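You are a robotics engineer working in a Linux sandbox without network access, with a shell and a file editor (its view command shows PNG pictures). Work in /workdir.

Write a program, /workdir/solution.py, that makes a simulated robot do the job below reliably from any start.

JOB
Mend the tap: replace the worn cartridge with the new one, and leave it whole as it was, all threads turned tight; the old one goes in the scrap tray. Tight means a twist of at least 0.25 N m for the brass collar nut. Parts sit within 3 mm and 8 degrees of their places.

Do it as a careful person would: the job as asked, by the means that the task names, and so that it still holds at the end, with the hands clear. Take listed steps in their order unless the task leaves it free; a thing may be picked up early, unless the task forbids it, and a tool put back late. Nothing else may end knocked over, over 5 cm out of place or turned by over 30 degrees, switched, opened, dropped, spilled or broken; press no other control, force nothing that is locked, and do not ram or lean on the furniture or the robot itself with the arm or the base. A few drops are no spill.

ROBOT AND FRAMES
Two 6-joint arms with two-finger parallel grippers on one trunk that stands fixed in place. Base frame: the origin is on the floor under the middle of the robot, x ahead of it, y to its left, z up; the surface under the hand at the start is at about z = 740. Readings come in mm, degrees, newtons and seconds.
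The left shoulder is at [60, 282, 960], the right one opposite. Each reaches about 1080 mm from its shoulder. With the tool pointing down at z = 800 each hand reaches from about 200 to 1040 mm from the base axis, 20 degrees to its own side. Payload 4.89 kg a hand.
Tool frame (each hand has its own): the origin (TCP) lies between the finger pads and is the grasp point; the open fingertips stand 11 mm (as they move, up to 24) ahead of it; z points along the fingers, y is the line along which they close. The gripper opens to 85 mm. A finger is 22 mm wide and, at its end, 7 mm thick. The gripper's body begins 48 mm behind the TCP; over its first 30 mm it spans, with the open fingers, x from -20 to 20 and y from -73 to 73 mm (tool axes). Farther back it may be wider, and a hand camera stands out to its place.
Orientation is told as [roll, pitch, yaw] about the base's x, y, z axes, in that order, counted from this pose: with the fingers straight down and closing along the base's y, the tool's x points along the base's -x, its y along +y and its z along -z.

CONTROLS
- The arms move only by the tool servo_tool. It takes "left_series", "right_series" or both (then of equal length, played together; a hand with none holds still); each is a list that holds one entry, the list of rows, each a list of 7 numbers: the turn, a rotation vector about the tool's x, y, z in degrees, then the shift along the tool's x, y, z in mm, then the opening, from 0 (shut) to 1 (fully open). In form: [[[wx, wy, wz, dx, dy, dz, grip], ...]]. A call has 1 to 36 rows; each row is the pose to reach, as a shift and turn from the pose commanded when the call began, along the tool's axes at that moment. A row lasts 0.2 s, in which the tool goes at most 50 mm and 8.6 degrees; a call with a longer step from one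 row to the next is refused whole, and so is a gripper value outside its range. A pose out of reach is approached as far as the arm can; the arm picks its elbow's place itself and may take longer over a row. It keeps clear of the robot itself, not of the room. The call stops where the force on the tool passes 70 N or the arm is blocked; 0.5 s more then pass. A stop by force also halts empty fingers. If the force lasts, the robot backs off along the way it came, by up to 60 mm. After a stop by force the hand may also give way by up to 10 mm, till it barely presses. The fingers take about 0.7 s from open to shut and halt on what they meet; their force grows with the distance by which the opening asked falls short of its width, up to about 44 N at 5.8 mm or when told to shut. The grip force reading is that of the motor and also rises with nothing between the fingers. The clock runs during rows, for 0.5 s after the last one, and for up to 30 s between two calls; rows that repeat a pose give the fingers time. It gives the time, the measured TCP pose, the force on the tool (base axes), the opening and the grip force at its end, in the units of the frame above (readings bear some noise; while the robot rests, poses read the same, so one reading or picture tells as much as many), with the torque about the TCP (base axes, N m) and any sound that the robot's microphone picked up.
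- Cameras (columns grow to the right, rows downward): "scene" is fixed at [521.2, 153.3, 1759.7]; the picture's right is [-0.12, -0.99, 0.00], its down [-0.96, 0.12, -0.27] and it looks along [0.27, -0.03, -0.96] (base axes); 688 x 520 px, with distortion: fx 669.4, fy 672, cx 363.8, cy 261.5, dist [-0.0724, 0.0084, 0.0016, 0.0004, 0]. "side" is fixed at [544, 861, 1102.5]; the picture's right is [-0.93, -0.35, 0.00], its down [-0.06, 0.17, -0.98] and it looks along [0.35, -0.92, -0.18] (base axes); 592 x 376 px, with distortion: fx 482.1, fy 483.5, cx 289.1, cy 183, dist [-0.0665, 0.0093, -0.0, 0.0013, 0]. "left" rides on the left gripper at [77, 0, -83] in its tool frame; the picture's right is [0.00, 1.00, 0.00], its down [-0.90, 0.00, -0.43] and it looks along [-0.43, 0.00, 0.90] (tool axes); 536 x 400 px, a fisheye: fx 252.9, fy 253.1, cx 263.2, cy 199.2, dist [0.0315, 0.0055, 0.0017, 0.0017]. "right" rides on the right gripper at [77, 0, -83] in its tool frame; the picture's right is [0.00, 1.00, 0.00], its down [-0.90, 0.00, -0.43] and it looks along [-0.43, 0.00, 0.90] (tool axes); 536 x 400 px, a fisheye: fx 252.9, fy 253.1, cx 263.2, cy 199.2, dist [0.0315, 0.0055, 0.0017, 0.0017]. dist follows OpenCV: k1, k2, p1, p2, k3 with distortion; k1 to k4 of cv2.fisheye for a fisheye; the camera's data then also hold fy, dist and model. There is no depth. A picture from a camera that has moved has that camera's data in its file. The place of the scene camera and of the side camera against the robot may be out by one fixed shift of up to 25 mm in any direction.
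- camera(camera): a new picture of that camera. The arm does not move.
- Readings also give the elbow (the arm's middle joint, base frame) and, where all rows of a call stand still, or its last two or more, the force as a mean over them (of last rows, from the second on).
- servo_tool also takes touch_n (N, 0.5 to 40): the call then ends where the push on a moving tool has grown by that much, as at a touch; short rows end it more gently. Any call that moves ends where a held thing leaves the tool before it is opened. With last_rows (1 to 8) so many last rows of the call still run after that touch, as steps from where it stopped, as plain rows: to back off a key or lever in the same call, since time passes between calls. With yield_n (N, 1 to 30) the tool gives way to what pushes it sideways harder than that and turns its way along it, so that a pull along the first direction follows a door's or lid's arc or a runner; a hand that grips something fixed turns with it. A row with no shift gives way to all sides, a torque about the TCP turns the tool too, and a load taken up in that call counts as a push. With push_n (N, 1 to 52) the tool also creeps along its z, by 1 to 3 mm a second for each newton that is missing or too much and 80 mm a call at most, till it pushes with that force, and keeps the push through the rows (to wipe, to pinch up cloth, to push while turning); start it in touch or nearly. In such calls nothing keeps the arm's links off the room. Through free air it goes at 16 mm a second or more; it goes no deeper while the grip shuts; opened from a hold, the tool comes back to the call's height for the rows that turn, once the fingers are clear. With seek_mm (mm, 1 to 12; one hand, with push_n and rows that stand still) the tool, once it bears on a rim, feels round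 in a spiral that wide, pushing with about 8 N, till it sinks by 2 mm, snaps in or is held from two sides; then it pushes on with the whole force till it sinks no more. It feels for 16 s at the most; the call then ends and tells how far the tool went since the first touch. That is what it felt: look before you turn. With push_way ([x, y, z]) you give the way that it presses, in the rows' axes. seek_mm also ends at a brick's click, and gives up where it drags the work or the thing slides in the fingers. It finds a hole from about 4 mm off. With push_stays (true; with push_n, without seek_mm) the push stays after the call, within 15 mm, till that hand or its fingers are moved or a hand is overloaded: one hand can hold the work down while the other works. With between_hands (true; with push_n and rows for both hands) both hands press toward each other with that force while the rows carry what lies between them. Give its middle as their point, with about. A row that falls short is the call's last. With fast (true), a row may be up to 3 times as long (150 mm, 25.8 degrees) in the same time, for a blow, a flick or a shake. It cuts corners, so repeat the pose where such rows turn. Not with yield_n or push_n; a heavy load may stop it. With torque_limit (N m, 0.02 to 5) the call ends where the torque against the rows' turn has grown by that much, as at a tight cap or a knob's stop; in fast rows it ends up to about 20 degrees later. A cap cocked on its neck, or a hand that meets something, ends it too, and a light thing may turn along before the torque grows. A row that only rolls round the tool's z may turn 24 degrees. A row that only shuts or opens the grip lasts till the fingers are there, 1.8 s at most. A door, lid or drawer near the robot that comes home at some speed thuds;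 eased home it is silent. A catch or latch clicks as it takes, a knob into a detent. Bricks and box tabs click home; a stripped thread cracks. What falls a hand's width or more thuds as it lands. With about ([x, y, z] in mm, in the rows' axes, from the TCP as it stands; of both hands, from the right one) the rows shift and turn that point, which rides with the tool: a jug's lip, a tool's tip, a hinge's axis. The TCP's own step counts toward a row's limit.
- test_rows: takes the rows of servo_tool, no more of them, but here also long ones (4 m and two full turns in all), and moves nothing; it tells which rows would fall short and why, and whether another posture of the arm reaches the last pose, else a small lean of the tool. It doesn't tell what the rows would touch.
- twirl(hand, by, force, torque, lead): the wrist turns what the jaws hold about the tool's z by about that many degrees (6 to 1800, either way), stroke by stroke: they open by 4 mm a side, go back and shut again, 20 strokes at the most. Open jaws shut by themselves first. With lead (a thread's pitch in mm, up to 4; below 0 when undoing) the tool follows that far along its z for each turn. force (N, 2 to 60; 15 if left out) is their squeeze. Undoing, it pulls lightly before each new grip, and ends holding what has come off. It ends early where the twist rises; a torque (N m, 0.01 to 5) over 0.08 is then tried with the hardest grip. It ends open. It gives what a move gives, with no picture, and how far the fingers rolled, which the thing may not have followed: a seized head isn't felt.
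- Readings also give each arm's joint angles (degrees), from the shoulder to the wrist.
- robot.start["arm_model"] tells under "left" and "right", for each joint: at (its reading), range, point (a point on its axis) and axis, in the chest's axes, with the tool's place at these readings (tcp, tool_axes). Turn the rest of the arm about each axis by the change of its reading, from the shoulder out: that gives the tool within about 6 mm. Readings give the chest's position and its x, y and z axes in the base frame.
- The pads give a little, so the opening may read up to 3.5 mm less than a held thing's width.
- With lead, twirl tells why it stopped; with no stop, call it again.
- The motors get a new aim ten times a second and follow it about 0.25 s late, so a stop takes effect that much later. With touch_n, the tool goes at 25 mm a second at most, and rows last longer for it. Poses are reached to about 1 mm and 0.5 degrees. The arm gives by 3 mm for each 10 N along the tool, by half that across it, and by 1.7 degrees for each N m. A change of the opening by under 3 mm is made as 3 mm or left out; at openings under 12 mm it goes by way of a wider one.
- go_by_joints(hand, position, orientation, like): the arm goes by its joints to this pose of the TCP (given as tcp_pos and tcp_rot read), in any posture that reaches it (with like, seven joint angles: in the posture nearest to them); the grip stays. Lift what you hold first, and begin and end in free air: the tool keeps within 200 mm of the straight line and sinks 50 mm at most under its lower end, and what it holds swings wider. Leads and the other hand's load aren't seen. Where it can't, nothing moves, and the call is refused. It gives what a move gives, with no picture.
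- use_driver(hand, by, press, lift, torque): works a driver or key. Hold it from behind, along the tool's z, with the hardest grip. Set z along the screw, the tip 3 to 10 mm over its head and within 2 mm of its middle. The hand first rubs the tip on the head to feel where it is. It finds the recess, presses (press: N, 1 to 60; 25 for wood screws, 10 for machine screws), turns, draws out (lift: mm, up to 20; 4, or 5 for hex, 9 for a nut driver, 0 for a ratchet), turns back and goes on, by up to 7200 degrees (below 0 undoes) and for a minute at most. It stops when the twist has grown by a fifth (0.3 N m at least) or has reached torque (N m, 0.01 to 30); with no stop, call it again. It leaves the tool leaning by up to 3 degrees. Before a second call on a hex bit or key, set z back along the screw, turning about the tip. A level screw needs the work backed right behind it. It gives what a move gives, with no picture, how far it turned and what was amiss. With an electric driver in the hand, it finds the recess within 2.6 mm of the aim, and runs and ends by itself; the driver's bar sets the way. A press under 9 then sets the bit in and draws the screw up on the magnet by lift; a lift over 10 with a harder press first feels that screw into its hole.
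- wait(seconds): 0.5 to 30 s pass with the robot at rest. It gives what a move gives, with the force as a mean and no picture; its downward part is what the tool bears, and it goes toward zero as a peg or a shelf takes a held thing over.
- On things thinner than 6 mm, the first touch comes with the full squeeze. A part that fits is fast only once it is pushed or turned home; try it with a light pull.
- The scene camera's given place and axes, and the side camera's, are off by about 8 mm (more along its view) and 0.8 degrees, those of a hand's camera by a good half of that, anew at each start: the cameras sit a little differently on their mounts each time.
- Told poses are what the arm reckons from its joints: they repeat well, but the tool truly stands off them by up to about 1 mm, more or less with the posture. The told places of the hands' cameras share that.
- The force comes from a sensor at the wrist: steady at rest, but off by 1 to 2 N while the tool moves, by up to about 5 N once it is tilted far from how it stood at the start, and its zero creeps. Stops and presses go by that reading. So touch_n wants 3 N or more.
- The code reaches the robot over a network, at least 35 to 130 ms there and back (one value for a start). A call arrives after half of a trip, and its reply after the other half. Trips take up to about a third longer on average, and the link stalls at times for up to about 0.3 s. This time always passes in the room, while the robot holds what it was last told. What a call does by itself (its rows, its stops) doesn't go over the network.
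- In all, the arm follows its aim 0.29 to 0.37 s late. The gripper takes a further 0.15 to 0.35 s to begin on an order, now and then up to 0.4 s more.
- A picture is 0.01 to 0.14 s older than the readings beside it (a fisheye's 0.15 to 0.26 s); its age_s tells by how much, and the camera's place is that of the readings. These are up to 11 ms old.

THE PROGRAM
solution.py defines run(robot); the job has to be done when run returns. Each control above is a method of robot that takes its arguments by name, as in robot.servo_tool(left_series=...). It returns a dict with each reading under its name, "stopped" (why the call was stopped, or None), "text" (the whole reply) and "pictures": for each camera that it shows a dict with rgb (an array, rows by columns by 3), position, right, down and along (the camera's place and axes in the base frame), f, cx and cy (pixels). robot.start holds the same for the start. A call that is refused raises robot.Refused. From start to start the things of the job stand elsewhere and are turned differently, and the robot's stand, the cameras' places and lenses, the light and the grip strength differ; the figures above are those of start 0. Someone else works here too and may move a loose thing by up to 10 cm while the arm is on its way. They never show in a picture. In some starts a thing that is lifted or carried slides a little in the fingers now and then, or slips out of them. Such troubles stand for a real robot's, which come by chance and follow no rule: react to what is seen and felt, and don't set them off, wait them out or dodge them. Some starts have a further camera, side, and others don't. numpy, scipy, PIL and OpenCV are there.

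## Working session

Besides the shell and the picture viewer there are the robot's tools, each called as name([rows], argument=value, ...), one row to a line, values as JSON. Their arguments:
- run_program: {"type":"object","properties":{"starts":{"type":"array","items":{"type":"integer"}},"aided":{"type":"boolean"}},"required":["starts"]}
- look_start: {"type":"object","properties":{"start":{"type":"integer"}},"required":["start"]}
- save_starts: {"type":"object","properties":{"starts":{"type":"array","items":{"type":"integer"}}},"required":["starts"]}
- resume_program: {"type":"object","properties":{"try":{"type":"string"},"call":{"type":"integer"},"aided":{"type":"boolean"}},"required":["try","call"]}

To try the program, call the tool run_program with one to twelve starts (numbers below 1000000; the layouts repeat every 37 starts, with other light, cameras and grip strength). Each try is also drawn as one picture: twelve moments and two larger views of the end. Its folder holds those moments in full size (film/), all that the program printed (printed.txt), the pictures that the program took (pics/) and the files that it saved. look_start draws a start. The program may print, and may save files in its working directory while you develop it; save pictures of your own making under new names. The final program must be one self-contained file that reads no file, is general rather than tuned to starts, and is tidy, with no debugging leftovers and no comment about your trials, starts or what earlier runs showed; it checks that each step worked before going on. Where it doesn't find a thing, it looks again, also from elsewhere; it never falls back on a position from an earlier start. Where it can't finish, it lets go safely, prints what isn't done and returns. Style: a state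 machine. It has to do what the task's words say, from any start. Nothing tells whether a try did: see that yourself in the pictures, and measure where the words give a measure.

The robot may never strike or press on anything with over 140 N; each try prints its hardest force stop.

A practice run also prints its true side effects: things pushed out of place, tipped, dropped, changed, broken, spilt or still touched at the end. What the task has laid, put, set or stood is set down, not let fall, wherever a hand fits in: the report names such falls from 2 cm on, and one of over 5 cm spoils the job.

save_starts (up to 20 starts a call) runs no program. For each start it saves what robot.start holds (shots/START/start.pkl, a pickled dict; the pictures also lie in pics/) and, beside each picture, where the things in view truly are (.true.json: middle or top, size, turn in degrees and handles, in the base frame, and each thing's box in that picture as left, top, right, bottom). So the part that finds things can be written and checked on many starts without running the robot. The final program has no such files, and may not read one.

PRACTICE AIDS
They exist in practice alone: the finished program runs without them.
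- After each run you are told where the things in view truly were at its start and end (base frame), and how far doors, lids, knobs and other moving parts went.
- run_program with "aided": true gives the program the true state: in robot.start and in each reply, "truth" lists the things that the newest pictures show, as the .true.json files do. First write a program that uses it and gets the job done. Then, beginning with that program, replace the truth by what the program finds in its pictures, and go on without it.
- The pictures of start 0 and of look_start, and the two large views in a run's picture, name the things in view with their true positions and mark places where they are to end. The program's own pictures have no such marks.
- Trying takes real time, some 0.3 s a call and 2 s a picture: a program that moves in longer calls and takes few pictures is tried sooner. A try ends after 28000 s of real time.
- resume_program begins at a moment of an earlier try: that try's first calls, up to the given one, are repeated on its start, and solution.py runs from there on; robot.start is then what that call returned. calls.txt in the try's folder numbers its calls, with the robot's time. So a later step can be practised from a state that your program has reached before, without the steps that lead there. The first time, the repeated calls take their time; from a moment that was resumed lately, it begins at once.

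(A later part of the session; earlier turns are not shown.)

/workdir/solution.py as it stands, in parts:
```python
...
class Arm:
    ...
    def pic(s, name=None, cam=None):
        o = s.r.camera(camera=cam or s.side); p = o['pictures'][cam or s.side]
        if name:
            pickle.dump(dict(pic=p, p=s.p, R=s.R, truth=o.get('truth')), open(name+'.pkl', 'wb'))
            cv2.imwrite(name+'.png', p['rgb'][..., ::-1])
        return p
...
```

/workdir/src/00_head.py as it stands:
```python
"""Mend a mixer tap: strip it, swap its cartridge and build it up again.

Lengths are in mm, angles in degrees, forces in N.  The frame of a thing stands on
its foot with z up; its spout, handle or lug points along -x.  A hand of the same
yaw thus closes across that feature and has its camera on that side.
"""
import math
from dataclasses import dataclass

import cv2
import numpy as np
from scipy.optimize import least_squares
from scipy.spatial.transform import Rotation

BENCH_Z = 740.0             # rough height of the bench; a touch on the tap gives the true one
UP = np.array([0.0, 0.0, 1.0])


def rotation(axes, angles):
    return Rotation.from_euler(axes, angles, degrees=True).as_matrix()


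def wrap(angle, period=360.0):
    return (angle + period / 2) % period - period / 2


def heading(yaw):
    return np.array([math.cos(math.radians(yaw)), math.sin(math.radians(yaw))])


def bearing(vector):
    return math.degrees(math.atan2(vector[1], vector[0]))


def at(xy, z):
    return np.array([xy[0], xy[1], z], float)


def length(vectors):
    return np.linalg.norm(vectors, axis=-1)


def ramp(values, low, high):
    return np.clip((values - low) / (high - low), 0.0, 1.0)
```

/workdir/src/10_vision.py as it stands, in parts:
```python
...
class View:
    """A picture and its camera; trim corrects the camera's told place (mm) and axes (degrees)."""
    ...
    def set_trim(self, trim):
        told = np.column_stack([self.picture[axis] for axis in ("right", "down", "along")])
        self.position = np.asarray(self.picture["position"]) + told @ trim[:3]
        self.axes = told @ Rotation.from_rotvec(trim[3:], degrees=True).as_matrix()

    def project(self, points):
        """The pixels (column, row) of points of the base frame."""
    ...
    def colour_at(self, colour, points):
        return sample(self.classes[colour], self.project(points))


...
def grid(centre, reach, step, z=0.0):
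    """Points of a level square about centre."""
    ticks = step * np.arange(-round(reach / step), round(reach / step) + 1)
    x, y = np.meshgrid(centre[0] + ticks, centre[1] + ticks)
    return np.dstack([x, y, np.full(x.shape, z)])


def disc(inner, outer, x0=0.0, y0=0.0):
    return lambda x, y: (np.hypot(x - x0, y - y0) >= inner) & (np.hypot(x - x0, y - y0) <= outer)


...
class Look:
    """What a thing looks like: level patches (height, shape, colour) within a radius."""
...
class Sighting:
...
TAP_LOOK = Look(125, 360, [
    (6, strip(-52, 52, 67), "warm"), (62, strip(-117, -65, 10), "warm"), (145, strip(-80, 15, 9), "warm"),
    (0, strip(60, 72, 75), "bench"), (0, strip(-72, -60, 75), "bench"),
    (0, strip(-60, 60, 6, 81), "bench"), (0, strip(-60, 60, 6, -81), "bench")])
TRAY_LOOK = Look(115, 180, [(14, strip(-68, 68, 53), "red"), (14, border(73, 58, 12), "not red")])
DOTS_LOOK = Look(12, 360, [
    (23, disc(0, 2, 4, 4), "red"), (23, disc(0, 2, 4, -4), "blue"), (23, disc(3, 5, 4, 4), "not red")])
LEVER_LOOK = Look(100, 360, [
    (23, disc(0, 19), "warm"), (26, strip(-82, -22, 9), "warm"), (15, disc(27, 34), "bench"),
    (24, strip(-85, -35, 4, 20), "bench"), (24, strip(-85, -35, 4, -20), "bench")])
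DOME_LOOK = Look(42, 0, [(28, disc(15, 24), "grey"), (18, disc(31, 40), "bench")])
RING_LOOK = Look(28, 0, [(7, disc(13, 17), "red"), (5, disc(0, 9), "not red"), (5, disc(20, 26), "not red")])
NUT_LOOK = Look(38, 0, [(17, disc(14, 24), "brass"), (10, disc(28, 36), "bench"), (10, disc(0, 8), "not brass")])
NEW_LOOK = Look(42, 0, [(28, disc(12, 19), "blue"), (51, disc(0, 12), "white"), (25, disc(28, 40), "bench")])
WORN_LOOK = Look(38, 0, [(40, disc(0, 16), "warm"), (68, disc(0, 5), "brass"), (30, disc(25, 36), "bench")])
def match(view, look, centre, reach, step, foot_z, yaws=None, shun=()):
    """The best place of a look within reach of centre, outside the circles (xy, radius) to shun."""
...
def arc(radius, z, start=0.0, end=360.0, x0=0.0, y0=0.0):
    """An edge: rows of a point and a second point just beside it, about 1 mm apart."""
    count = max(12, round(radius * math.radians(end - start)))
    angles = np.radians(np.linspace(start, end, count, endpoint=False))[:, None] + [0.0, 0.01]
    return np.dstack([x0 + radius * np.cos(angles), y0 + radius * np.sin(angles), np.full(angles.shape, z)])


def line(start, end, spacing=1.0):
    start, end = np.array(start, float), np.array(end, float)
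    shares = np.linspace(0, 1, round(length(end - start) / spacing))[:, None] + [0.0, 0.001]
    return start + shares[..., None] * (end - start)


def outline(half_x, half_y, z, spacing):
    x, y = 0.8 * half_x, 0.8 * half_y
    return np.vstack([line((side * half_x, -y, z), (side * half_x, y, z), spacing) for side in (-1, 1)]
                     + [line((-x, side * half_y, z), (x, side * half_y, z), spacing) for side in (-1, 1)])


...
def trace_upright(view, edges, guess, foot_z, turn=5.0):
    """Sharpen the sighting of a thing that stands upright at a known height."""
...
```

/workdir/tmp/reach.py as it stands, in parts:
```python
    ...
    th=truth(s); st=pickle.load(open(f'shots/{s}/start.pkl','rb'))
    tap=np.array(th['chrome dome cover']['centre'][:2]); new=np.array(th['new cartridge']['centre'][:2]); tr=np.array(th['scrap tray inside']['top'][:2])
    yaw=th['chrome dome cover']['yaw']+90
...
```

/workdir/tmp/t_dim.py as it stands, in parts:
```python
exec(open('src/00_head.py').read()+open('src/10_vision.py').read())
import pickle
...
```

```bash
cd /workdir && python3 - <<'E'
import re
s=open('src/00_head.py').read()
s=s.replace("from dataclasses import dataclass\n","from dataclasses import dataclass\nfrom enum import Enum, auto\n")
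s=s.replace("UP = np.array([0.0, 0.0, 1.0])\n","""TRAVEL_HEIGHT = 186.0       # of the hand over the bench; all that it holds then clears the tap
CAMERA_ARM = 77.0           # how far a hand's camera stands out from the hand's axis
FULL_OPENING = 85.0
UP = np.array([0.0, 0.0, 1.0])
""")
open('src/00_head.py','w').write(s)
s=open('src/10_vision.py').read()
a=s.index('DOTS_LOOK'); b=s.index('DOME_LOOK')
s=s[:a]+'''LEVER_LOOK = Look(12, 360, [
    (23, disc(0, 2, 4, 4), "red"), (23, disc(0, 2, 4, -4), "blue"), (23, disc(3.5, 6, 4, 4), "not red")])
'''+s[b:]
s=s.rstrip('\n')+'''


def lug_sighting(view, xy, foot_z):
    """The yaw of the upright new cartridge, from the white lug that stands out of its shoulder."""
    angles = np.radians(np.arange(360.0))[:, None]
    radii = np.array([18.0, 19.0, 20.0])
    rim = np.dstack([xy[0] - radii * np.cos(angles), xy[1] - radii * np.sin(angles), np.full((360, 3), foot_z + 36)])
    whiteness = view.colour_at("white", rim).mean(axis=1)

    def sector(start, end):
        return np.mean([np.roll(whiteness, -shift) for shift in range(start, end + 1)], axis=0)

    scores = (sector(-5, 5) + sector(-11, 11)) / 2 - np.maximum(sector(-28, -16), sector(16, 28))
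    return Sighting(xy, wrap(float(scores.argmax())), float(scores.max()))


def fit_trim(views, marks):
    """The camera trim under which the marks, one fixed point as each view placed it, agree."""
    pixels = [view.project(mark) for view, mark in zip(views, marks)]

    def misses(values):
        for view in views:
            view.set_trim(values[:6])
        seen = [view.project(at(values[6:], marks[0][2])) for view in views]
        return np.r_[np.ravel(np.subtract(seen, pixels)) / 0.3, values[:3] / 4.0, values[3:6] / 0.4]

    values = least_squares(misses, np.r_[np.zeros(6), np.mean(marks, axis=0)[:2]]).x
    worst = 0.3 * abs(misses(values)[:-6]).max()
    return values[:6], values[6:], worst


PLATE_EDGES = outline(55, 70, 6, 2.0)
DOT_EDGES = np.vstack([arc(2, 23, x0=4, y0=side) for side in (-4, 4)])
LEVER_EDGES = np.vstack([DOT_EDGES, arc(19.5, 23, -130, 130)]
                        + [line((-78, side, 26), (-28, side, 26), 2.0) for side in (-12, 12)])
DOME_EDGES = np.vstack([arc(14, 31.5), arc(27, 19)])
RING_EDGES = np.vstack([arc(13, 8), arc(17.5, 8)])
NUT_EDGES = np.vstack([arc(13.3, 17), arc(24.2, 17)])
CARTRIDGE_EDGES = np.vstack([arc(17.5, 36), arc(12.5, 51)])

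'''
open('src/10_vision.py','w').write(s)
E
cat > src/20_arm.py <<'E'

# ---------------------------------------------------------------------------- moving

class Dropped(Exception):
    """The hand has lost what it held."""


class Stuck(Exception):
    """The job cannot go on."""


def pose_at(xy, z, yaw, lean=0.0):
    """A pose with the fingers down, leaning away from the camera's side."""
    return np.array([xy[0], xy[1], z, 0.0, -lean, yaw])


def tool_axes(pose):
    return rotation("xyz", pose[3:]) @ np.diag([-1.0, 1.0, -1.0])


class Arm:
    """One arm.  Poses are [x, y, z, roll, pitch, yaw]; aim is the one last commanded."""

    def __init__(self, robot, side):
        self.robot, self.side = robot, side
        self.pivot = np.add(robot.start["chest position"], robot.start["arm_model"][side]["point"][0])
        self.trim = np.zeros(6)
        self.opening = FULL_OPENING
        self.held_width = None
        self.read(robot.start)
        self.aim = self.pose

    def read(self, reply):
        self.joints = reply[f"{self.side}_joint angles"]
        self.width = reply[f"{self.side}_width"]
        self.torque = reply[f"{self.side}_torque"]
        self.stopped = reply.get("stopped") or ""
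        self.pose = np.r_[reply[f"{self.side}_tcp_pos"], reply[f"{self.side}_tcp_rot"]]
        wound = self.joints[6] - self.joints[0]
        self.pose[5] = wound + wrap(self.pose[5] - wound)

    def azimuth(self, xy):
        return bearing(xy - self.pivot[:2])

    def spare_reach(self, xy, z, lean=0.0):
        """By how much the stretched arm would reach beyond a place."""
        cos, sin = heading(lean)
        rise = z + 242 * cos - 100 * sin - self.pivot[2]
        ahead = math.sqrt(814 ** 2 - rise ** 2) + 100 * cos + 242 * sin
        return math.hypot(ahead, 134) - length(xy - self.pivot[:2])

    def nearest(self, xy, z, lean=0.0):
        return xy + min(0.0, self.spare_reach(xy, z, lean)) * heading(self.azimuth(xy))

    def play(self, poses, **guard):
        axes = tool_axes(self.aim)
        rows = [np.r_[Rotation.from_matrix(axes.T @ tool_axes(pose)).as_rotvec(degrees=True),
                      (pose[:3] - self.aim[:3]) @ axes, self.opening / FULL_OPENING].tolist() for pose in poses]
        self.read(self.robot.servo_tool(**{f"{self.side}_series": [rows]}, **guard))
        way = poses[-1] - self.aim
        if not self.stopped:
            self.aim = poses[-1]
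        elif "row's line" in self.stopped and way.any():
            self.aim = self.aim + way * ((self.pose - self.aim) @ way) / (way @ way)
        else:
            self.aim = self.pose
        self.check_hold()

    def check_hold(self):
        if self.held_width and (self.width < self.held_width - 5 or "left the tool" in self.stopped):
            self.held_width = None
            raise Dropped

    def move(self, goal, step=40.0, **guard):
        """Go straight to a pose; tells whether nothing stopped the hand."""
        way = goal - self.aim
        count = max(1, math.ceil(length(way[:3]) / step), math.ceil(length(way[3:]) / 8))
        poses = np.linspace(self.aim, goal, count + 1)[1:]
        batch = 36 if length(way[3:]) < 160 else 20
        for first in range(0, count, batch):
            self.play(poses[first:first + batch], **guard)
            if self.stopped:
                return False
        return True

    def move_to_height(self, z, step=40.0, **guard):
        return self.move(np.r_[self.aim[:2], z, self.aim[3:]], step, **guard)

    def feel_down(self, z, force=5.0, step=2.0):
        """Sink to z or until the hand bears on something with that force; gives the height reached."""
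        self.move_to_height(z, step, touch_n=force)
        return self.pose[2]

    def travel(self, xy, z, yaw, lean=0.0):
        """Rise to z, then go over a place, or as near to it as the arm reaches."""
        goals = [pose_at(self.nearest(xy, z, lean), z, yaw, lean)]
        if self.aim[2] < z - 1:
            goals.insert(0, np.r_[self.nearest(self.aim[:2], z, -self.aim[4]), z, self.aim[3:]])
        for goal in goals:
            if not self.move(goal):
                raise Stuck(f"the {self.side} arm met something on its way")

    def settle(self):
        """Command the aim outright, which rids it of the errors that relative moves gather."""
        self.read(self.robot.go_by_joints(hand=self.side, position=self.aim[:3].tolist(),
                                          orientation=wrap(self.aim[3:]).tolist(), like=list(self.joints)))
        self.check_hold()

    def park(self):
        self.travel(self.pivot[:2] + [320, math.copysign(60, self.pivot[1])], self.pivot[2] + 120, 0.0)

    def open_to(self, opening):
        self.opening, self.held_width = opening, None
        self.play([self.aim])

    def grip(self, width):
        """Shut the fingers; tells whether they hold something of that width."""
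        self.open_to(0.0)
        if abs(self.width - width) < 3:
            self.held_width = width
        return self.held_width is not None

    def twirl(self, **settings):
        self.held_width = None
        self.read(self.robot.twirl(hand=self.side, **settings))
        self.aim = self.pose
        self.opening = min(self.width, FULL_OPENING)

    def look(self):
        self.play([self.aim])
        return View(self.robot.camera(camera=self.side)["pictures"][self.side], self.trim)

    def look_down_at(self, xy, z, yaw=None):
        yaw = self.azimuth(xy) if yaw is None else yaw
        self.travel(xy + CAMERA_ARM * heading(yaw), z, yaw)
        return self.look()

E
cat > src/30_job.py <<'E'

# ---------------------------------------------------------------------------- the job

class Place(Enum):
    TAP = "on the tap"
    BENCH = "on the bench"
    TRAY = "in the scrap tray"
    HAND = "in the hand"


class State(Enum):
    SURVEY = auto()
    GAUGE = auto()
    CHOOSE = auto()
    TAKE_OFF = auto()
    LAY_DOWN = auto()
    SCRAP = auto()
    CHECK_SCRAP = auto()
    PICK_UP = auto()
    FIT = auto()
    TIGHTEN = auto()
    CHECK_SEAT = auto()
    RECOVER = auto()
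    WITHDRAW = auto()
    END = auto()


@dataclass(eq=False)
class Part:
    name: str
    look: Look
    edges: np.ndarray
    seat: float             # height of its foot over the bench when it sits on the tap
    height: float
    extent: float           # radius of the room that it takes
    width: float            # where it is gripped
    hold: float             # height of the hand over its foot when it is gripped
    feeler: float           # opening at which the fingertips bear on its top
    push: float             # force that takes it home
    place: Place = Place.TAP
    xy: np.ndarray = None
    yaw: float = 0.0
    twist: float = 0.0      # the hand's yaw less its own, while it is held
    home_z: float = None    # the height of its foot as felt before it came off


FINGERTIP = 23.6            # how far the nearly shut fingertips stand ahead of the hand's pose
NUT_PITCH = 1.5
NUT_TORQUE = 0.6


class Repair:
    def __init__(self, robot):
        self.robot = robot
        self.arms = [Arm(robot, side) for side in ("left", "right")]
        self.arm = self.fitter = self.arms[0]
        self.bench_z = BENCH_Z
        self.lever = Part("lever", LEVER_LOOK, LEVER_EDGES, 121, 23, 85, 44.0, 25.0, 20, 35)
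        self.dome = Part("dome cover", DOME_LOOK, DOME_EDGES, 88, 31, 27, 54.0, 24.0, 30, 35)
        self.ring = Part("stop ring", RING_LOOK, RING_EDGES, 105, 8, 17, 33.6, 24.5, 28, 6)
        self.nut = Part("collar nut", NUT_LOOK, NUT_EDGES, 88, 17, 24, 48.4, 24.0, 34, 6)
        self.worn = Part("worn cartridge", WORN_LOOK, CARTRIDGE_EDGES, 66, 70, 21, 25.0, 62.5, 0, 35)
        self.new = Part("new cartridge", NEW_LOOK, CARTRIDGE_EDGES, 66, 70, 21, 25.0, 62.5, 0, 35, Place.BENCH)
        covers = [self.lever, self.dome, self.ring, self.nut]
        self.parts = covers + [self.worn, self.new]
        self.plan = ([(part, Place.BENCH) for part in covers] + [(self.worn, Place.TRAY), (self.new, Place.TAP)]
                     + [(part, Place.TAP) for part in reversed(covers)])
        self.part, self.goal = self.plan[0]
        self.attempts = 0

    @property
    def travel_z(self):
        return self.bench_z + TRAVEL_HEIGHT

    def run(self):
        handlers = {
            State.SURVEY: self.survey, State.GAUGE: self.gauge, State.CHOOSE: self.choose,
            State.TAKE_OFF: self.take_off, State.LAY_DOWN: self.lay_down, State.SCRAP: self.scrap,
            State.CHECK_SCRAP: self.check_scrap, State.PICK_UP: self.pick_up, State.FIT: self.fit,
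            State.TIGHTEN: self.tighten, State.CHECK_SEAT: self.check_seat, State.RECOVER: self.recover,
            State.WITHDRAW: self.withdraw,
        }
        state = State.SURVEY
        while state is not State.END:
            try:
                state = handlers[state]()
            except Dropped:
                print(f"The {self.part.name} slipped out of the fingers.")
                state = State.RECOVER
            except (Stuck, self.robot.Refused) as trouble:
                print(f"Cannot go on: {trouble}.")
                state = State.END if state is State.WITHDRAW else State.WITHDRAW
        for part, goal in self.plan:
            print(f"Not done: {part.name} to be put {goal.value}.")
        if not self.plan:
            print("The tap is mended.")

    # ------------------------------------------------------------------------ states

    def survey(self):
        """Find the tap, the tray and the new cartridge roughly, with the arms out of the picture."""
        for arm in self.arms:
            arm.park()
        self.scene = View(self.robot.camera(camera="scene")["pictures"]["scene"])
        middle = np.array([700.0, 0.0])
        self.tap = match(self.scene, TAP_LOOK, middle, 650, 5, BENCH_Z, np.arange(-60, 61, 5))
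        self.tray = match(self.scene, TRAY_LOOK, middle, 650, 6, BENCH_Z)
        self.new.xy = match(self.scene, NEW_LOOK, middle, 650, 2.5, BENCH_Z).xy
        self.arm = self.fitter = max(self.arms, key=lambda arm: arm.spare_reach(self.tap.xy, self.travel_z))
        return State.GAUGE

    def gauge(self):
        """Measure the tap, and with it the hand's camera, on the two dots of the lever."""
        arm, foot_z = self.arm, BENCH_Z + self.lever.seat
        views = [arm.look_down_at(self.tap.xy, self.travel_z + 100, self.tap.yaw)]
        tap = match(views[0], TAP_LOOK, self.tap.xy, 80, 2.5, BENCH_Z, self.tap.yaw + np.arange(-14, 15, 2))
        hub = match(views[0], LEVER_LOOK, tap.xy, 25, 0.7, foot_z, [tap.yaw])
        views.append(arm.look_down_at(hub.xy, self.travel_z, tap.yaw))
        for turn in (-100, 100, 0):
            arm.travel(hub.xy, self.travel_z, tap.yaw + turn)
            views.append(arm.look())
        marks = []
        for view in views:
            dots = trace_upright(view, DOT_EDGES, match(view, LEVER_LOOK, hub.xy, 30, 0.5, foot_z, [tap.yaw]), foot_z)
            marks.append(at(dots.xy + 4 * heading(dots.yaw), foot_z + self.lever.height))
        arm.trim, mark, worst = fit_trim(views, marks)
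        tap.xy = mark - 4 * heading(tap.yaw)
        tap.yaw = trace_upright(views[0], PLATE_EDGES, tap, BENCH_Z).yaw
        tap.xy = mark - 4 * heading(tap.yaw)
        shift = tap.xy - self.tap.xy
        self.scene.position += at(shift, 0)
        self.tap, self.tray.xy, self.new.xy = tap, self.tray.xy + shift, self.new.xy + shift
        return State.CHOOSE

    def choose(self):
        """Pick the next state from where the part in turn is and where it has to go."""
        if not self.plan:
            return State.WITHDRAW
        self.part, self.goal = self.plan[0]
        self.attempts += 1
        if self.attempts > 16:
            raise Stuck(f"the {self.part.name} will not go {self.goal.value}")
        if self.part.place is not Place.HAND:
            return State.TAKE_OFF if self.part.place is Place.TAP else State.PICK_UP
        if self.goal is Place.TRAY and self.arm is self.scrapper():
            return State.SCRAP
        if self.goal is Place.TAP and self.arm is self.fitter:
            return State.FIT
        return State.LAY_DOWN

    def take_off(self):
        """Pull the part off the tap; the nut is unscrewed first."""
        arm, part = self.use(self.fitter), self.part
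        foot_z = self.feel_foot(5.0)
        if part.home_z is None:
            part.home_z = foot_z
        arm.move_to_height(arm.aim[2] + 3)
        arm.open_to(part.width + 20)
        arm.feel_down(foot_z + part.hold, 8.0, 5.0)
        if not arm.grip(part.width) or (part is self.nut and not self.unscrew()):
            arm.open_to(part.width + 20)
            return State.CHOOSE
        part.place, part.twist = Place.HAND, 0.0
        if not arm.move_to_height(min(arm.aim[2] + 30, self.travel_z), 3.0):
            raise Stuck(f"the {part.name} does not come off")
        return State.CHOOSE

    def lay_down(self):
        """Set the part on a bare spot of the bench, in reach of the arm that needs it next."""
        arm, part = self.arm, self.part
        spot = self.bare_spot([arm, self.scrapper() if self.goal is Place.TRAY else self.fitter])
        arm.travel(spot, self.travel_z, self.tap.yaw + part.twist)
        arm.settle()
        self.set_down(self.bench_z + part.hold)
        return self.step_done() if self.goal is Place.BENCH else State.CHOOSE

    def scrap(self):
        """Stand the worn cartridge in the tray, leaning the hand if the tray is far."""
        arm, part = self.arm, self.part
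        self.find_tray()
        if arm is not self.scrapper():
            return State.CHOOSE
        xy, z, lean = self.tray_pose(arm)
        arm.travel(xy, self.travel_z, arm.azimuth(xy), lean)
        arm.move(pose_at(xy, z + 35, arm.aim[5], lean))
        if length(match(arm.look(), TRAY_LOOK, self.tray.xy, 130, 3, self.bench_z).xy - self.tray.xy) > 20:
            return State.CHOOSE
        self.set_down(z)
        return State.CHECK_SCRAP

    def check_scrap(self):
        view = self.find_tray()
        floor = grid((0, 0), 56, 2)[8:-8] @ rotation("z", self.tray.yaw).T + at(self.tray.xy, self.bench_z + 20)
        if view.colour_at("not red", floor).mean() < 0.06:
            return State.CHOOSE
        self.part.place = Place.TRAY
        return self.step_done()

    def pick_up(self):
        """Find the part on the bench and take it, with a last look that it is still there."""
        part = self.part
        z = self.bench_z + part.hold
        arm = self.use(self.picker(part))
        self.find(part)
        if arm is not self.picker(part):
            return State.CHOOSE
        if not arm.trim.any():
            self.trim_camera(part)
        yaw, opening = self.choose_grip(part)
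        arm.opening = opening
        arm.travel(part.xy, self.travel_z, yaw)
        arm.settle()
        arm.move(pose_at(part.xy, self.bench_z + part.height + FINGERTIP + 10, yaw))
        if length(match(arm.look(), part.look, part.xy, 40, 1, self.bench_z).xy - part.xy) > 8:
            return State.CHOOSE
        if arm.feel_down(z, 5.0, 4.0) > z + 2.5 or not arm.grip(part.width):
            arm.open_to(opening)
            return State.CHOOSE
        part.place, part.twist = Place.HAND, wrap(yaw - part.yaw)
        if self.room_from_tap(part.xy) < part.width + 5:
            arm.move(arm.aim + np.r_[25 * self.way_from_spout(part.xy), 1.5, 0, 0, 0], 5.0)
        arm.move_to_height(z + 15, 5.0)
        return State.CHOOSE

    def fit(self):
        """Lower the part onto the tap, feeling round if it catches, and push it home."""
        arm, part = self.arm, self.part
        yaw = self.tap.yaw + part.twist
        home = self.home_z(part) + part.hold
        arm.travel(self.tap.xy, self.travel_z, yaw)
        arm.settle()
        arm.look()
        entered = {self.new: 26, self.nut: 9, self.ring: 3, self.dome: 8, self.lever: 11}[part]
        for dx, dy in ((0, 0), (1.5, 0), (-1.5, 0), (0, 1.5), (0, -1.5), (3, 0), (-3, 0)):
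            xy = self.tap.xy + dx * heading(yaw) + dy * heading(yaw + 90)
            arm.move(pose_at(xy, arm.aim[2], yaw))
            if arm.feel_down(home - 4, 6.0, 2.5) < home + entered:
                break
            arm.move_to_height(arm.aim[2] + 4)
        else:
            return State.LAY_DOWN
        if part.push > 10:
            arm.feel_down(home - 14, part.push, 1.5)
        arm.open_to(part.width + 20)
        part.place = Place.TAP
        return State.TIGHTEN if part is self.nut else State.CHECK_SEAT

    def tighten(self):
        arm = self.arm
        for _ in range(4):
            arm.twirl(by=1800, force=30, lead=NUT_PITCH, torque=NUT_TORQUE)
            if arm.stopped:
                break
        return State.CHECK_SEAT

    def check_seat(self):
        """Press on the part's top: it has to sit as deep as it did at first."""
        part = self.part
        foot_z = self.feel_foot(5.0)
        if part.push > 10:
            self.arm.feel_down(self.arm.aim[2] - 30, part.push, 1.5)
            foot_z = self.feel_foot(5.0)
        return self.step_done() if abs(foot_z - self.home_z(part)) < 1.5 else State.CHOOSE

    def recover(self):
        """Work out where a part that slipped has gone."""
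        arm, part = self.arm, self.part
        part.xy, part.yaw = arm.pose[:2], arm.pose[5] - part.twist
        arm.open_to(part.width + 20)
        part.place = Place.TAP if length(part.xy - self.tap.xy) < 10 else Place.BENCH
        if part.place is Place.BENCH and self.goal is Place.TRAY:
            return State.CHECK_SCRAP
        return State.CHOOSE

    def withdraw(self):
        """Put down what is still held and take the hands clear."""
        if self.arm.held_width:
            self.arm.feel_down(self.bench_z + self.part.hold - 3, 5.0, 4.0)
            self.arm.open_to(self.part.width + 20)
        self.arm.park()
        return State.END

    # ------------------------------------------------------------------------ handling

    def step_done(self):
        self.plan.pop(0)
        self.attempts = 0
        return State.CHOOSE

    def use(self, arm):
        if arm is not self.arm:
            self.arm.park()
            self.arm = arm
        return arm

    def picker(self, part):
        """The arm that takes a part from the bench: the one that needs it, if it reaches."""
        wanted = self.scrapper() if self.goal is Place.TRAY else self.fitter
        z = self.bench_z + part.height + FINGERTIP + 10
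        if wanted.spare_reach(part.xy, z) > 0:
            return wanted
        return max(self.arms, key=lambda arm: arm.spare_reach(part.xy, z))

    def scrapper(self):
        """The arm that puts the worn cartridge in the tray."""
        if self.tray_pose(self.fitter)[2] <= 14:
            return self.fitter
        return min(self.arms, key=lambda arm: self.tray_pose(arm)[2])

    def tray_pose(self, arm):
        """Place, height and least lean of a hand that stands the worn cartridge in the tray."""
        outward = heading(arm.azimuth(self.tray.xy))
        far = arm.spare_reach(self.tray.xy, self.bench_z + self.worn.hold + 45) < 0
        for lean in range(0, 31, 2):
            cos, sin = heading(lean)
            xy = self.tray.xy - (15 * far + self.worn.hold * sin) * outward
            z = self.bench_z + 4 + self.worn.hold * cos + 17.5 * sin
            if arm.spare_reach(xy, z + 35, lean) > 0:
                break
        return xy, z, lean

    def home_z(self, part):
        return (self.worn if part is self.new else part).home_z

    def feel_foot(self, force):
        """Touch the top of the part on the tap with the fingertips; gives the height of its foot."""
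        arm, part = self.arm, self.part
        above = part.height + FINGERTIP
        arm.travel(self.tap.xy, self.travel_z, self.tap.yaw)
        arm.settle()
        arm.open_to(part.feeler)
        return arm.feel_down(self.bench_z + part.seat + above - 6, force) - above

    def unscrew(self):
        for _ in range(4):
            self.arm.twirl(by=-1800, force=40, lead=-NUT_PITCH)
            if "come off" in self.arm.stopped:
                return self.arm.grip(self.nut.width)
            if self.arm.stopped:
                break
        return False

    def set_down(self, z):
        """Lower the held part until it stands, which is due with the hand at z, and let go."""
        arm, part = self.arm, self.part
        arm.move_to_height(z + 18, 25.0)
        arm.feel_down(z - 8, 4.0)
        arm.open_to(part.width + 20)
        part.place, part.xy, part.yaw = Place.BENCH, arm.pose[:2], arm.pose[5] - part.twist
        arm.move_to_height(arm.aim[2] + 35)

    def bare_spot(self, arms):
        places = grid(self.tap.xy, 500, 5, self.bench_z)
        xy = places[..., :2]
        bare = cv2.medianBlur((self.scene.colour_at("bench", places) > 0.5).astype(np.uint8), 3)
        room = 5 * cv2.distanceTransform(bare, cv2.DIST_L2, 5)
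        taken = [(self.tap.xy, 110), (self.tray.xy, 130)]
        taken += [(part.xy, part.extent + 25) for part in self.parts if part.place is Place.BENCH]
        for centre, radius in taken:
            room = np.minimum(room, length(xy - centre) - radius)
        spare = np.min([arm.spare_reach(xy, self.travel_z) for arm in arms], axis=0)
        cost = length(xy - self.tap.xy) + 20 * np.maximum(75 - room, 0) + 5 * np.maximum(90 - spare, 0)
        return xy[np.unravel_index(cost.argmin(), cost.shape)]

    def room_from_tap(self, xy):
        """How far places are from the tap's body and spout."""
        along, across = (xy - self.tap.xy) @ heading(self.tap.yaw), (xy - self.tap.xy) @ heading(self.tap.yaw + 90)
        from_spout = np.hypot(np.maximum(abs(along + 60) - 60, 0), np.maximum(abs(across) - 14, 0))
        return np.minimum(from_spout, np.hypot(along, across) - 45)

    def way_from_spout(self, xy):
        return max((heading(yaw) for yaw in range(0, 360, 15)), key=lambda way: self.room_from_tap(xy + 25 * way))

    def choose_grip(self, part):
        """The hand's yaw and opening for a part on the bench: fingers clear of the tap, wrist at ease."""
        ahead = self.arm.azimuth(part.xy)
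        opening = part.width + (22 if self.room_from_tap(part.xy) > 40 else 12)
        fingers = np.array([(x, side * (opening / 2 + y), 0) for x in (-11, 0, 11) for y in (0, 8, 16)
                            for side in (-1, 1)])

        def cost(twist):
            yaw = wrap(part.yaw + twist)
            room = self.room_from_tap(part.xy + (fingers @ rotation("z", yaw).T)[:, :2]).min()
            return 100 * max(0, 10 - room) + 10 * max(0, abs(yaw - ahead) - 125) + abs(twist)

        return wrap(part.yaw + min(range(-110, 111, 5), key=cost)), opening

    # ------------------------------------------------------------------------ finding

    def find_tray(self):
        arm = self.arm
        aside = heading(arm.azimuth(self.tray.xy) + 90)
        view = arm.look_down_at(self.tray.xy + (110 * aside if arm.held_width else 0), self.travel_z)
        self.tray = match(view, TRAY_LOOK, self.tray.xy, 160, 3, self.bench_z)
        return view

    def find(self, part):
        for _ in range(3):
            view = self.arm.look_down_at(part.xy, self.travel_z)
            shun = [(other.xy, 30) for other in self.parts if other.place is Place.BENCH and other is not part]
            seen = match(view, part.look, part.xy, 130, 1, self.bench_z, shun=shun + [(self.tap.xy, 60)])
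            moved = length(seen.xy - part.xy)
            part.xy = seen.xy
            if moved < 25:
                break
        traced = trace_upright(view, part.edges, seen, self.bench_z)
        part.xy = traced.xy
        if part is self.lever:
            part.yaw = traced.yaw
        if part is self.new:
            part.yaw = lug_sighting(view, part.xy, self.bench_z).yaw

    def trim_camera(self, part):
        """Trim the camera of the helping arm on a part, seen from three sides."""
        arm, views, marks = self.arm, [], []
        for turn in (-110, 110, 0):
            view = arm.look_down_at(part.xy, self.travel_z, arm.azimuth(part.xy) + turn)
            seen = trace_upright(view, part.edges, match(view, part.look, part.xy, 30, 1, self.bench_z), self.bench_z)
            views.append(view)
            marks.append(at(seen.xy, self.bench_z + part.edges[..., 2].mean()))
        arm.trim, part.xy, _ = fit_trim(views, marks)


def run(robot):
    Repair(robot).run()
E
cat > src/90_dev.py <<'E'


# ======================================================================= DEV ONLY
import pickle, time, sys
np.set_printoptions(suppress=True, precision=2, linewidth=200)
_DEV = {'job': None, 'n': 0, 'truth': [], 'state': '', 'log': open('log.txt', 'w')}
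_NAMES = {'lever': 'chrome tap lever', 'dome cover': 'chrome dome cover', 'stop ring': 'red stop ring', 'collar nut': 'brass collar nut', 'worn cartridge': 'worn cartridge', 'new cartridge': 'new cartridge'}
def L(*a):
    print(*a, file=_DEV['log'], flush=True)
def _true(part):
    for t in _DEV['truth']:
        if t['name'] == _NAMES[part.name]:
            yaw = t['yaw'] + 90; c = np.array(t['centre'][:2], float)
            c = c + heading(yaw) * {'lever': 31.5, 'worn cartridge': 1.5, 'new cartridge': 1.5}.get(part.name, 0)
            return c, t['foot_top_z'][0], wrap(yaw), t['tilt']
class _Proxy:
    def __init__(s, r): s.r = r; s.start = r.start; s.Refused = r.Refused; s.last = None
    def __getattr__(s, name):
        def call(**kw):
            _DEV['n'] += 1
            o = getattr(s.r, name)(**kw); job = _DEV['job']
            if 'truth' in o: _DEV['truth'] = o['truth']
            side = kw.get('hand') or kw.get('camera') or ('left' if 'left_series' in kw else 'right')
            f = sys._getframe(1); who = []
            while f and len(who) < 8:
                if f.f_code.co_name not in ('play', 'move', 'move_to_height', 'wrapped', 'run', '<module>') and f.f_code.co_filename == call.__code__.co_filename: who.append(f.f_code.co_name)
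                f = f.f_back
            tr = _true(job.part)
            if name == 'camera':
                p = dict(o['pictures'][side]); tag = '%03d_%s_%s' % (_DEV['n'], who[1] if who[0] == 'look' and who[1] != 'look_down_at' else who[min(2, len(who) - 1)], job.part.name.split()[0])
                p['rgb'] = cv2.imencode('.png', p['rgb'])[1]
                pickle.dump(dict(pic=p, pose=job.arm.pose, trim=job.arm.trim, truth=o.get('truth'), tr=tr, twist=job.part.twist, xy=job.part.xy, tap=getattr(job, 'tap', None) and (job.tap.xy, job.tap.yaw)), open(tag + '.pkl', 'wb'))
                L('   PIC', tag, tr or ''); return o
            p = np.array(o[side + '_tcp_pos']); r = np.array(o[side + '_tcp_rot'])
            rel = ''
            if tr:
                d = tr[0] - p[:2]; rel = '| part x%.1f y%.1f h%.1f yaw%.0f tilt%d foot%d' % (d @ heading(r[2]), d @ heading(r[2] + 90), p[2] - tr[1], wrap(tr[2] - r[2]), tr[3], tr[1])
            ex = {k: v for k, v in o.items() if not k.startswith(('left', 'right', 'chest', 'text', 'truth', 'pictures', 'stopped', 'time'))}
            g = {k: v for k, v in kw.items() if k in ('touch_n', 'torque_limit', 'push_n', 'by')}
            L('%3d t%.0f %s %s' % (_DEV['n'], o['time'], side[0], '<'.join(who[:2])), g or '', p.round(1), r.round(1), 'F', np.round(o[side + '_ft_force'], 0).astype(int), 'Tz', o[side + '_torque'][2], 'w', o[side + '_width'], rel, (o.get('stopped') or '').replace('the force on the tool changed by as much as was asked', 'TOUCH').split('; the commanded')[0][:150], ex or '')
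            return o
        return call
def _wrapf(name):
    f = globals()[name]
    def wrapped(*a, **k):
        r = f(*a, **k); L('     ', name, [n for n, v in globals().items() if len(a) > 1 and v is a[1]], r); return r
    globals()[name] = wrapped
for _n in ('match', 'trace_upright', 'lug_sighting', 'fit_trim'):
    if _n in globals(): _wrapf(_n)
def _wrapm(name, state):
    f = getattr(Repair, name)
    def wrapped(s, *a, **k):
        if state and name != 'choose':
            L('==', name.upper(), s.part.name); _DEV['state'] += ' ' + name + ('(%s)' % s.part.name.split()[0] if name in ('take_off', 'pick_up') else '')
        r = f(s, *a, **k)
        if not state: L('     ', name, r)
        if name == 'gauge': L('   TAP', s.tap)
        if name in ('take_off', 'pick_up') and s.arm.held_width and DEV_PICS: s.arm.look()
        return r
    setattr(Repair, name, wrapped)
for _s in State:
    if _s is not State.END: _wrapm(_s.name.lower(), True)
for _n in ('feel_foot', 'choose_grip', 'bare_spot', 'held_pose'):
    if hasattr(Repair, _n): _wrapm(_n, False)
DEV_PICS = True
def run(robot):
    t0 = time.time()
    job = _DEV['job'] = Repair(_Proxy(robot))
    try: job.run()
    finally: print(_DEV['state'][-600:]); print('real %.0f' % (time.time() - t0))
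E
cat > build.sh <<'E'
#!/bin/bash
cd /workdir
if [ "$1" = final ]; then cat src/[0-3]*.py > solution.py; else cat src/[0-3]*.py src/90_dev.py $1 > solution.py; fi
python3 -c "import ast;ast.parse(open('solution.py').read())"; wc -l solution.py
E
chmod +x build.sh; ./build.sh
```

```text
916 solution.py
```

run_program(starts=[0,3,1,12], aided=true)

```text
start 0: the program crashed; ended at 46 s after 30 calls; force stops 0; side effects: mixer lever is still touched; picture: runs/012_start0/film.png
truly, at the start (base frame, mm): new cartridge middle [776.0, 62.0, 775.0], turned 113.0 degrees; chrome dome cover middle [840.0, 199.0, 844.0], turned -83.0 degrees; chrome tap lever middle [808.0, 195.0, 875.0], turned -83.0 degrees; scrap tray inside top [860.0, -129.0, 744.0], turned -95.0 degrees
truly, at the end (base frame, mm): new cartridge middle [776.0, 62.0, 775.0], turned 113.0 degrees; chrome dome cover middle [840.0, 199.0, 844.0], turned -83.0 degrees; chrome tap lever middle [809.0, 195.0, 905.0], turned -83.0 degrees; worn cartridge middle [838.0, 199.0, 841.0], turned -83.0 degrees; scrap tray inside top [860.0, -129.0, 744.0], turned -95.0 degrees; tap leaflet middle [1091.0, 214.0, 873.0], turned -96.0 degrees; scrap tray middle [860.0, -129.0, 751.0], turned -95.0 degrees
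 survey gauge take_off(lever)
real 38
Traceback (most recent call last):
  File "solution.py", line 915, in run
    try: job.run()
         ~~~~~~~^^
  File "solution.py", line 507, in run
    state = handlers[state]()
  File "solution.py", line 904, in wrapped
    if name in ('take_off', 'pick_up') and s.arm.held_width and DEV_PICS: s.arm.look()
                                                                          ~~~~~~~~~~^^
  File "solution.py", line 415, in look
    return View(self.robot.camera(camera=self.side)["pictures"][self.side], self.trim)
                ~~~~~~~~~~~~~~~~~^^^^^^^^^^^^^^^^^^
  File "solution.py", line 876, in call
    p = dict(o['pictures'][side]); tag = '%03d_%s_%s' % (_DEV['n'], who[1] if who[0] == 'look' and who[1] != 'look_down_at' else who[min(2, len(who) - 1)], job.part.name.split()[0])
                                                                                                   ~~~^^^
IndexError: list index out of range

start 3: the program crashed; ended at 46 s after 30 calls; force stops 0; side effects: mixer lever is still touched; picture: runs/012_start3/film.png
truly, at the start (base frame, mm): new cartridge middle [531.0, 27.0, 775.0], turned -154.0 degrees; chrome dome cover middle [731.0, 117.0, 844.0], turned -91.0 degrees; chrome tap lever middle [699.0, 117.0, 875.0], turned -91.0 degrees; scrap tray inside top [755.0, -215.0, 744.0], turned -98.0 degrees; scrap tray middle [755.0, -215.0, 751.0], turned -98.0 degrees
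truly, at the end (base frame, mm): new cartridge middle [531.0, 27.0, 775.0], turned -154.0 degrees; chrome dome cover middle [731.0, 117.0, 844.0], turned -91.0 degrees; chrome tap lever middle [699.0, 117.0, 905.0], turned -91.0 degrees; worn cartridge middle [729.0, 117.0, 841.0], turned -91.0 degrees; scrap tray inside top [755.0, -215.0, 744.0], turned -98.0 degrees; tap leaflet middle [961.0, 100.0, 873.0], turned -91.0 degrees; scrap tray middle [755.0, -215.0, 751.0], turned -98.0 degrees
 survey gauge take_off(lever)
real 38
Traceback (most recent call last):
  File "solution.py", line 915, in run
    try: job.run()
         ~~~~~~~^^
  File "solution.py", line 507, in run
    state = handlers[state]()
  File "solution.py", line 904, in wrapped
    if name in ('take_off', 'pick_up') and s.arm.held_width and DEV_PICS: s.arm.look()
                                                                          ~~~~~~~~~~^^
  File "solution.py", line 415, in look
    return View(self.robot.camera(camera=self.side)["pictures"][self.side], self.trim)
                ~~~~~~~~~~~~~~~~~^^^^^^^^^^^^^^^^^^
  File "solution.py", line 876, in call
    p = dict(o['pictures'][side]); tag = '%03d_%s_%s' % (_DEV['n'], who[1] if who[0] == 'look' and who[1] != 'look_down_at' else who[min(2, len(who) - 1)], job.part.name.split()[0])
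                                                                                                   ~~~^^^
IndexError: list index out of range

start 1: the program crashed; ended at 49 s after 30 calls; force stops 0; side effects: mixer lever is still touched; picture: runs/012_start1/film.png
truly, at the start (base frame, mm): new cartridge middle [736.0, -120.0, 775.0], turned -109.0 degrees; chrome dome cover middle [777.0, 50.0, 844.0], turned -98.0 degrees; chrome tap lever middle [746.0, 55.0, 875.0], turned -98.0 degrees; scrap tray inside top [606.0, -44.0, 744.0], turned -55.0 degrees; scrap tray middle [606.0, -44.0, 751.0], turned -55.0 degrees
truly, at the end (base frame, mm): new cartridge middle [736.0, -120.0, 775.0], turned -109.0 degrees; chrome dome cover middle [777.0, 50.0, 844.0], turned -98.0 degrees; chrome tap lever middle [746.0, 54.0, 905.0], turned -98.0 degrees; scrap tray inside top [606.0, -44.0, 744.0], turned -55.0 degrees; tap leaflet middle [979.0, 70.0, 873.0], turned -93.0 degrees; scrap tray middle [606.0, -44.0, 751.0], turned -55.0 degrees
 survey gauge take_off(lever)
real 39
Traceback (most recent call last):
  File "solution.py", line 915, in run
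    try: job.run()
         ~~~~~~~^^
  File "solution.py", line 507, in run
    state = handlers[state]()
  File "solution.py", line 904, in wrapped
    if name in ('take_off', 'pick_up') and s.arm.held_width and DEV_PICS: s.arm.look()
                                                                          ~~~~~~~~~~^^
  File "solution.py", line 415, in look
    return View(self.robot.camera(camera=self.side)["pictures"][self.side], self.trim)
                ~~~~~~~~~~~~~~~~~^^^^^^^^^^^^^^^^^^
  File "solution.py", line 876, in call
    p = dict(o['pictures'][side]); tag = '%03d_%s_%s' % (_DEV['n'], who[1] if who[0] == 'look' and who[1] != 'look_down_at' else who[min(2, len(who) - 1)], job.part.name.split()[0])
                                                                                                   ~~~^^^
IndexError: list index out of range

start 12: the program crashed; ended at 48 s after 31 calls; force stops 0; side effects: mixer lever is still touched; picture: runs/012_start12/film.png
truly, at the start (base frame, mm): new cartridge middle [714.0, 40.0, 775.0], turned 1.0 degrees; chrome dome cover middle [886.0, 82.0, 844.0], turned -92.0 degrees; chrome tap lever middle [855.0, 83.0, 875.0], turned -92.0 degrees; scrap tray inside top [794.0, -200.0, 744.0], turned 178.0 degrees; scrap tray middle [794.0, -200.0, 751.0], turned 178.0 degrees
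truly, at the end (base frame, mm): new cartridge middle [714.0, 40.0, 775.0], turned 1.0 degrees; chrome dome cover middle [886.0, 82.0, 844.0], turned -92.0 degrees; chrome tap lever middle [855.0, 83.0, 905.0], turned -92.0 degrees; scrap tray inside top [794.0, -200.0, 744.0], turned 178.0 degrees; tap leaflet middle [1098.0, 110.0, 873.0], turned -95.0 degrees; scrap tray middle [794.0, -200.0, 751.0], turned 178.0 degrees
 survey gauge take_off(lever)
real 39
Traceback (most recent call last):
  File "solution.py", line 915, in run
    try: job.run()
         ~~~~~~~^^
  File "solution.py", line 507, in run
    state = handlers[state]()
  File "solution.py", line 904, in wrapped
    if name in ('take_off', 'pick_up') and s.arm.held_width and DEV_PICS: s.arm.look()
                                                                          ~~~~~~~~~~^^
  File "solution.py", line 415, in look
    return View(self.robot.camera(camera=self.side)["pictures"][self.side], self.trim)
                ~~~~~~~~~~~~~~~~~^^^^^^^^^^^^^^^^^^
  File "solution.py", line 876, in call
    p = dict(o['pictures'][side]); tag = '%03d_%s_%s' % (_DEV['n'], who[1] if who[0] == 'look' and who[1] != 'look_down_at' else who[min(2, len(who) - 1)], job.part.name.split()[0])
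                                                                                                   ~~~^^^
IndexError: list index out of range
```

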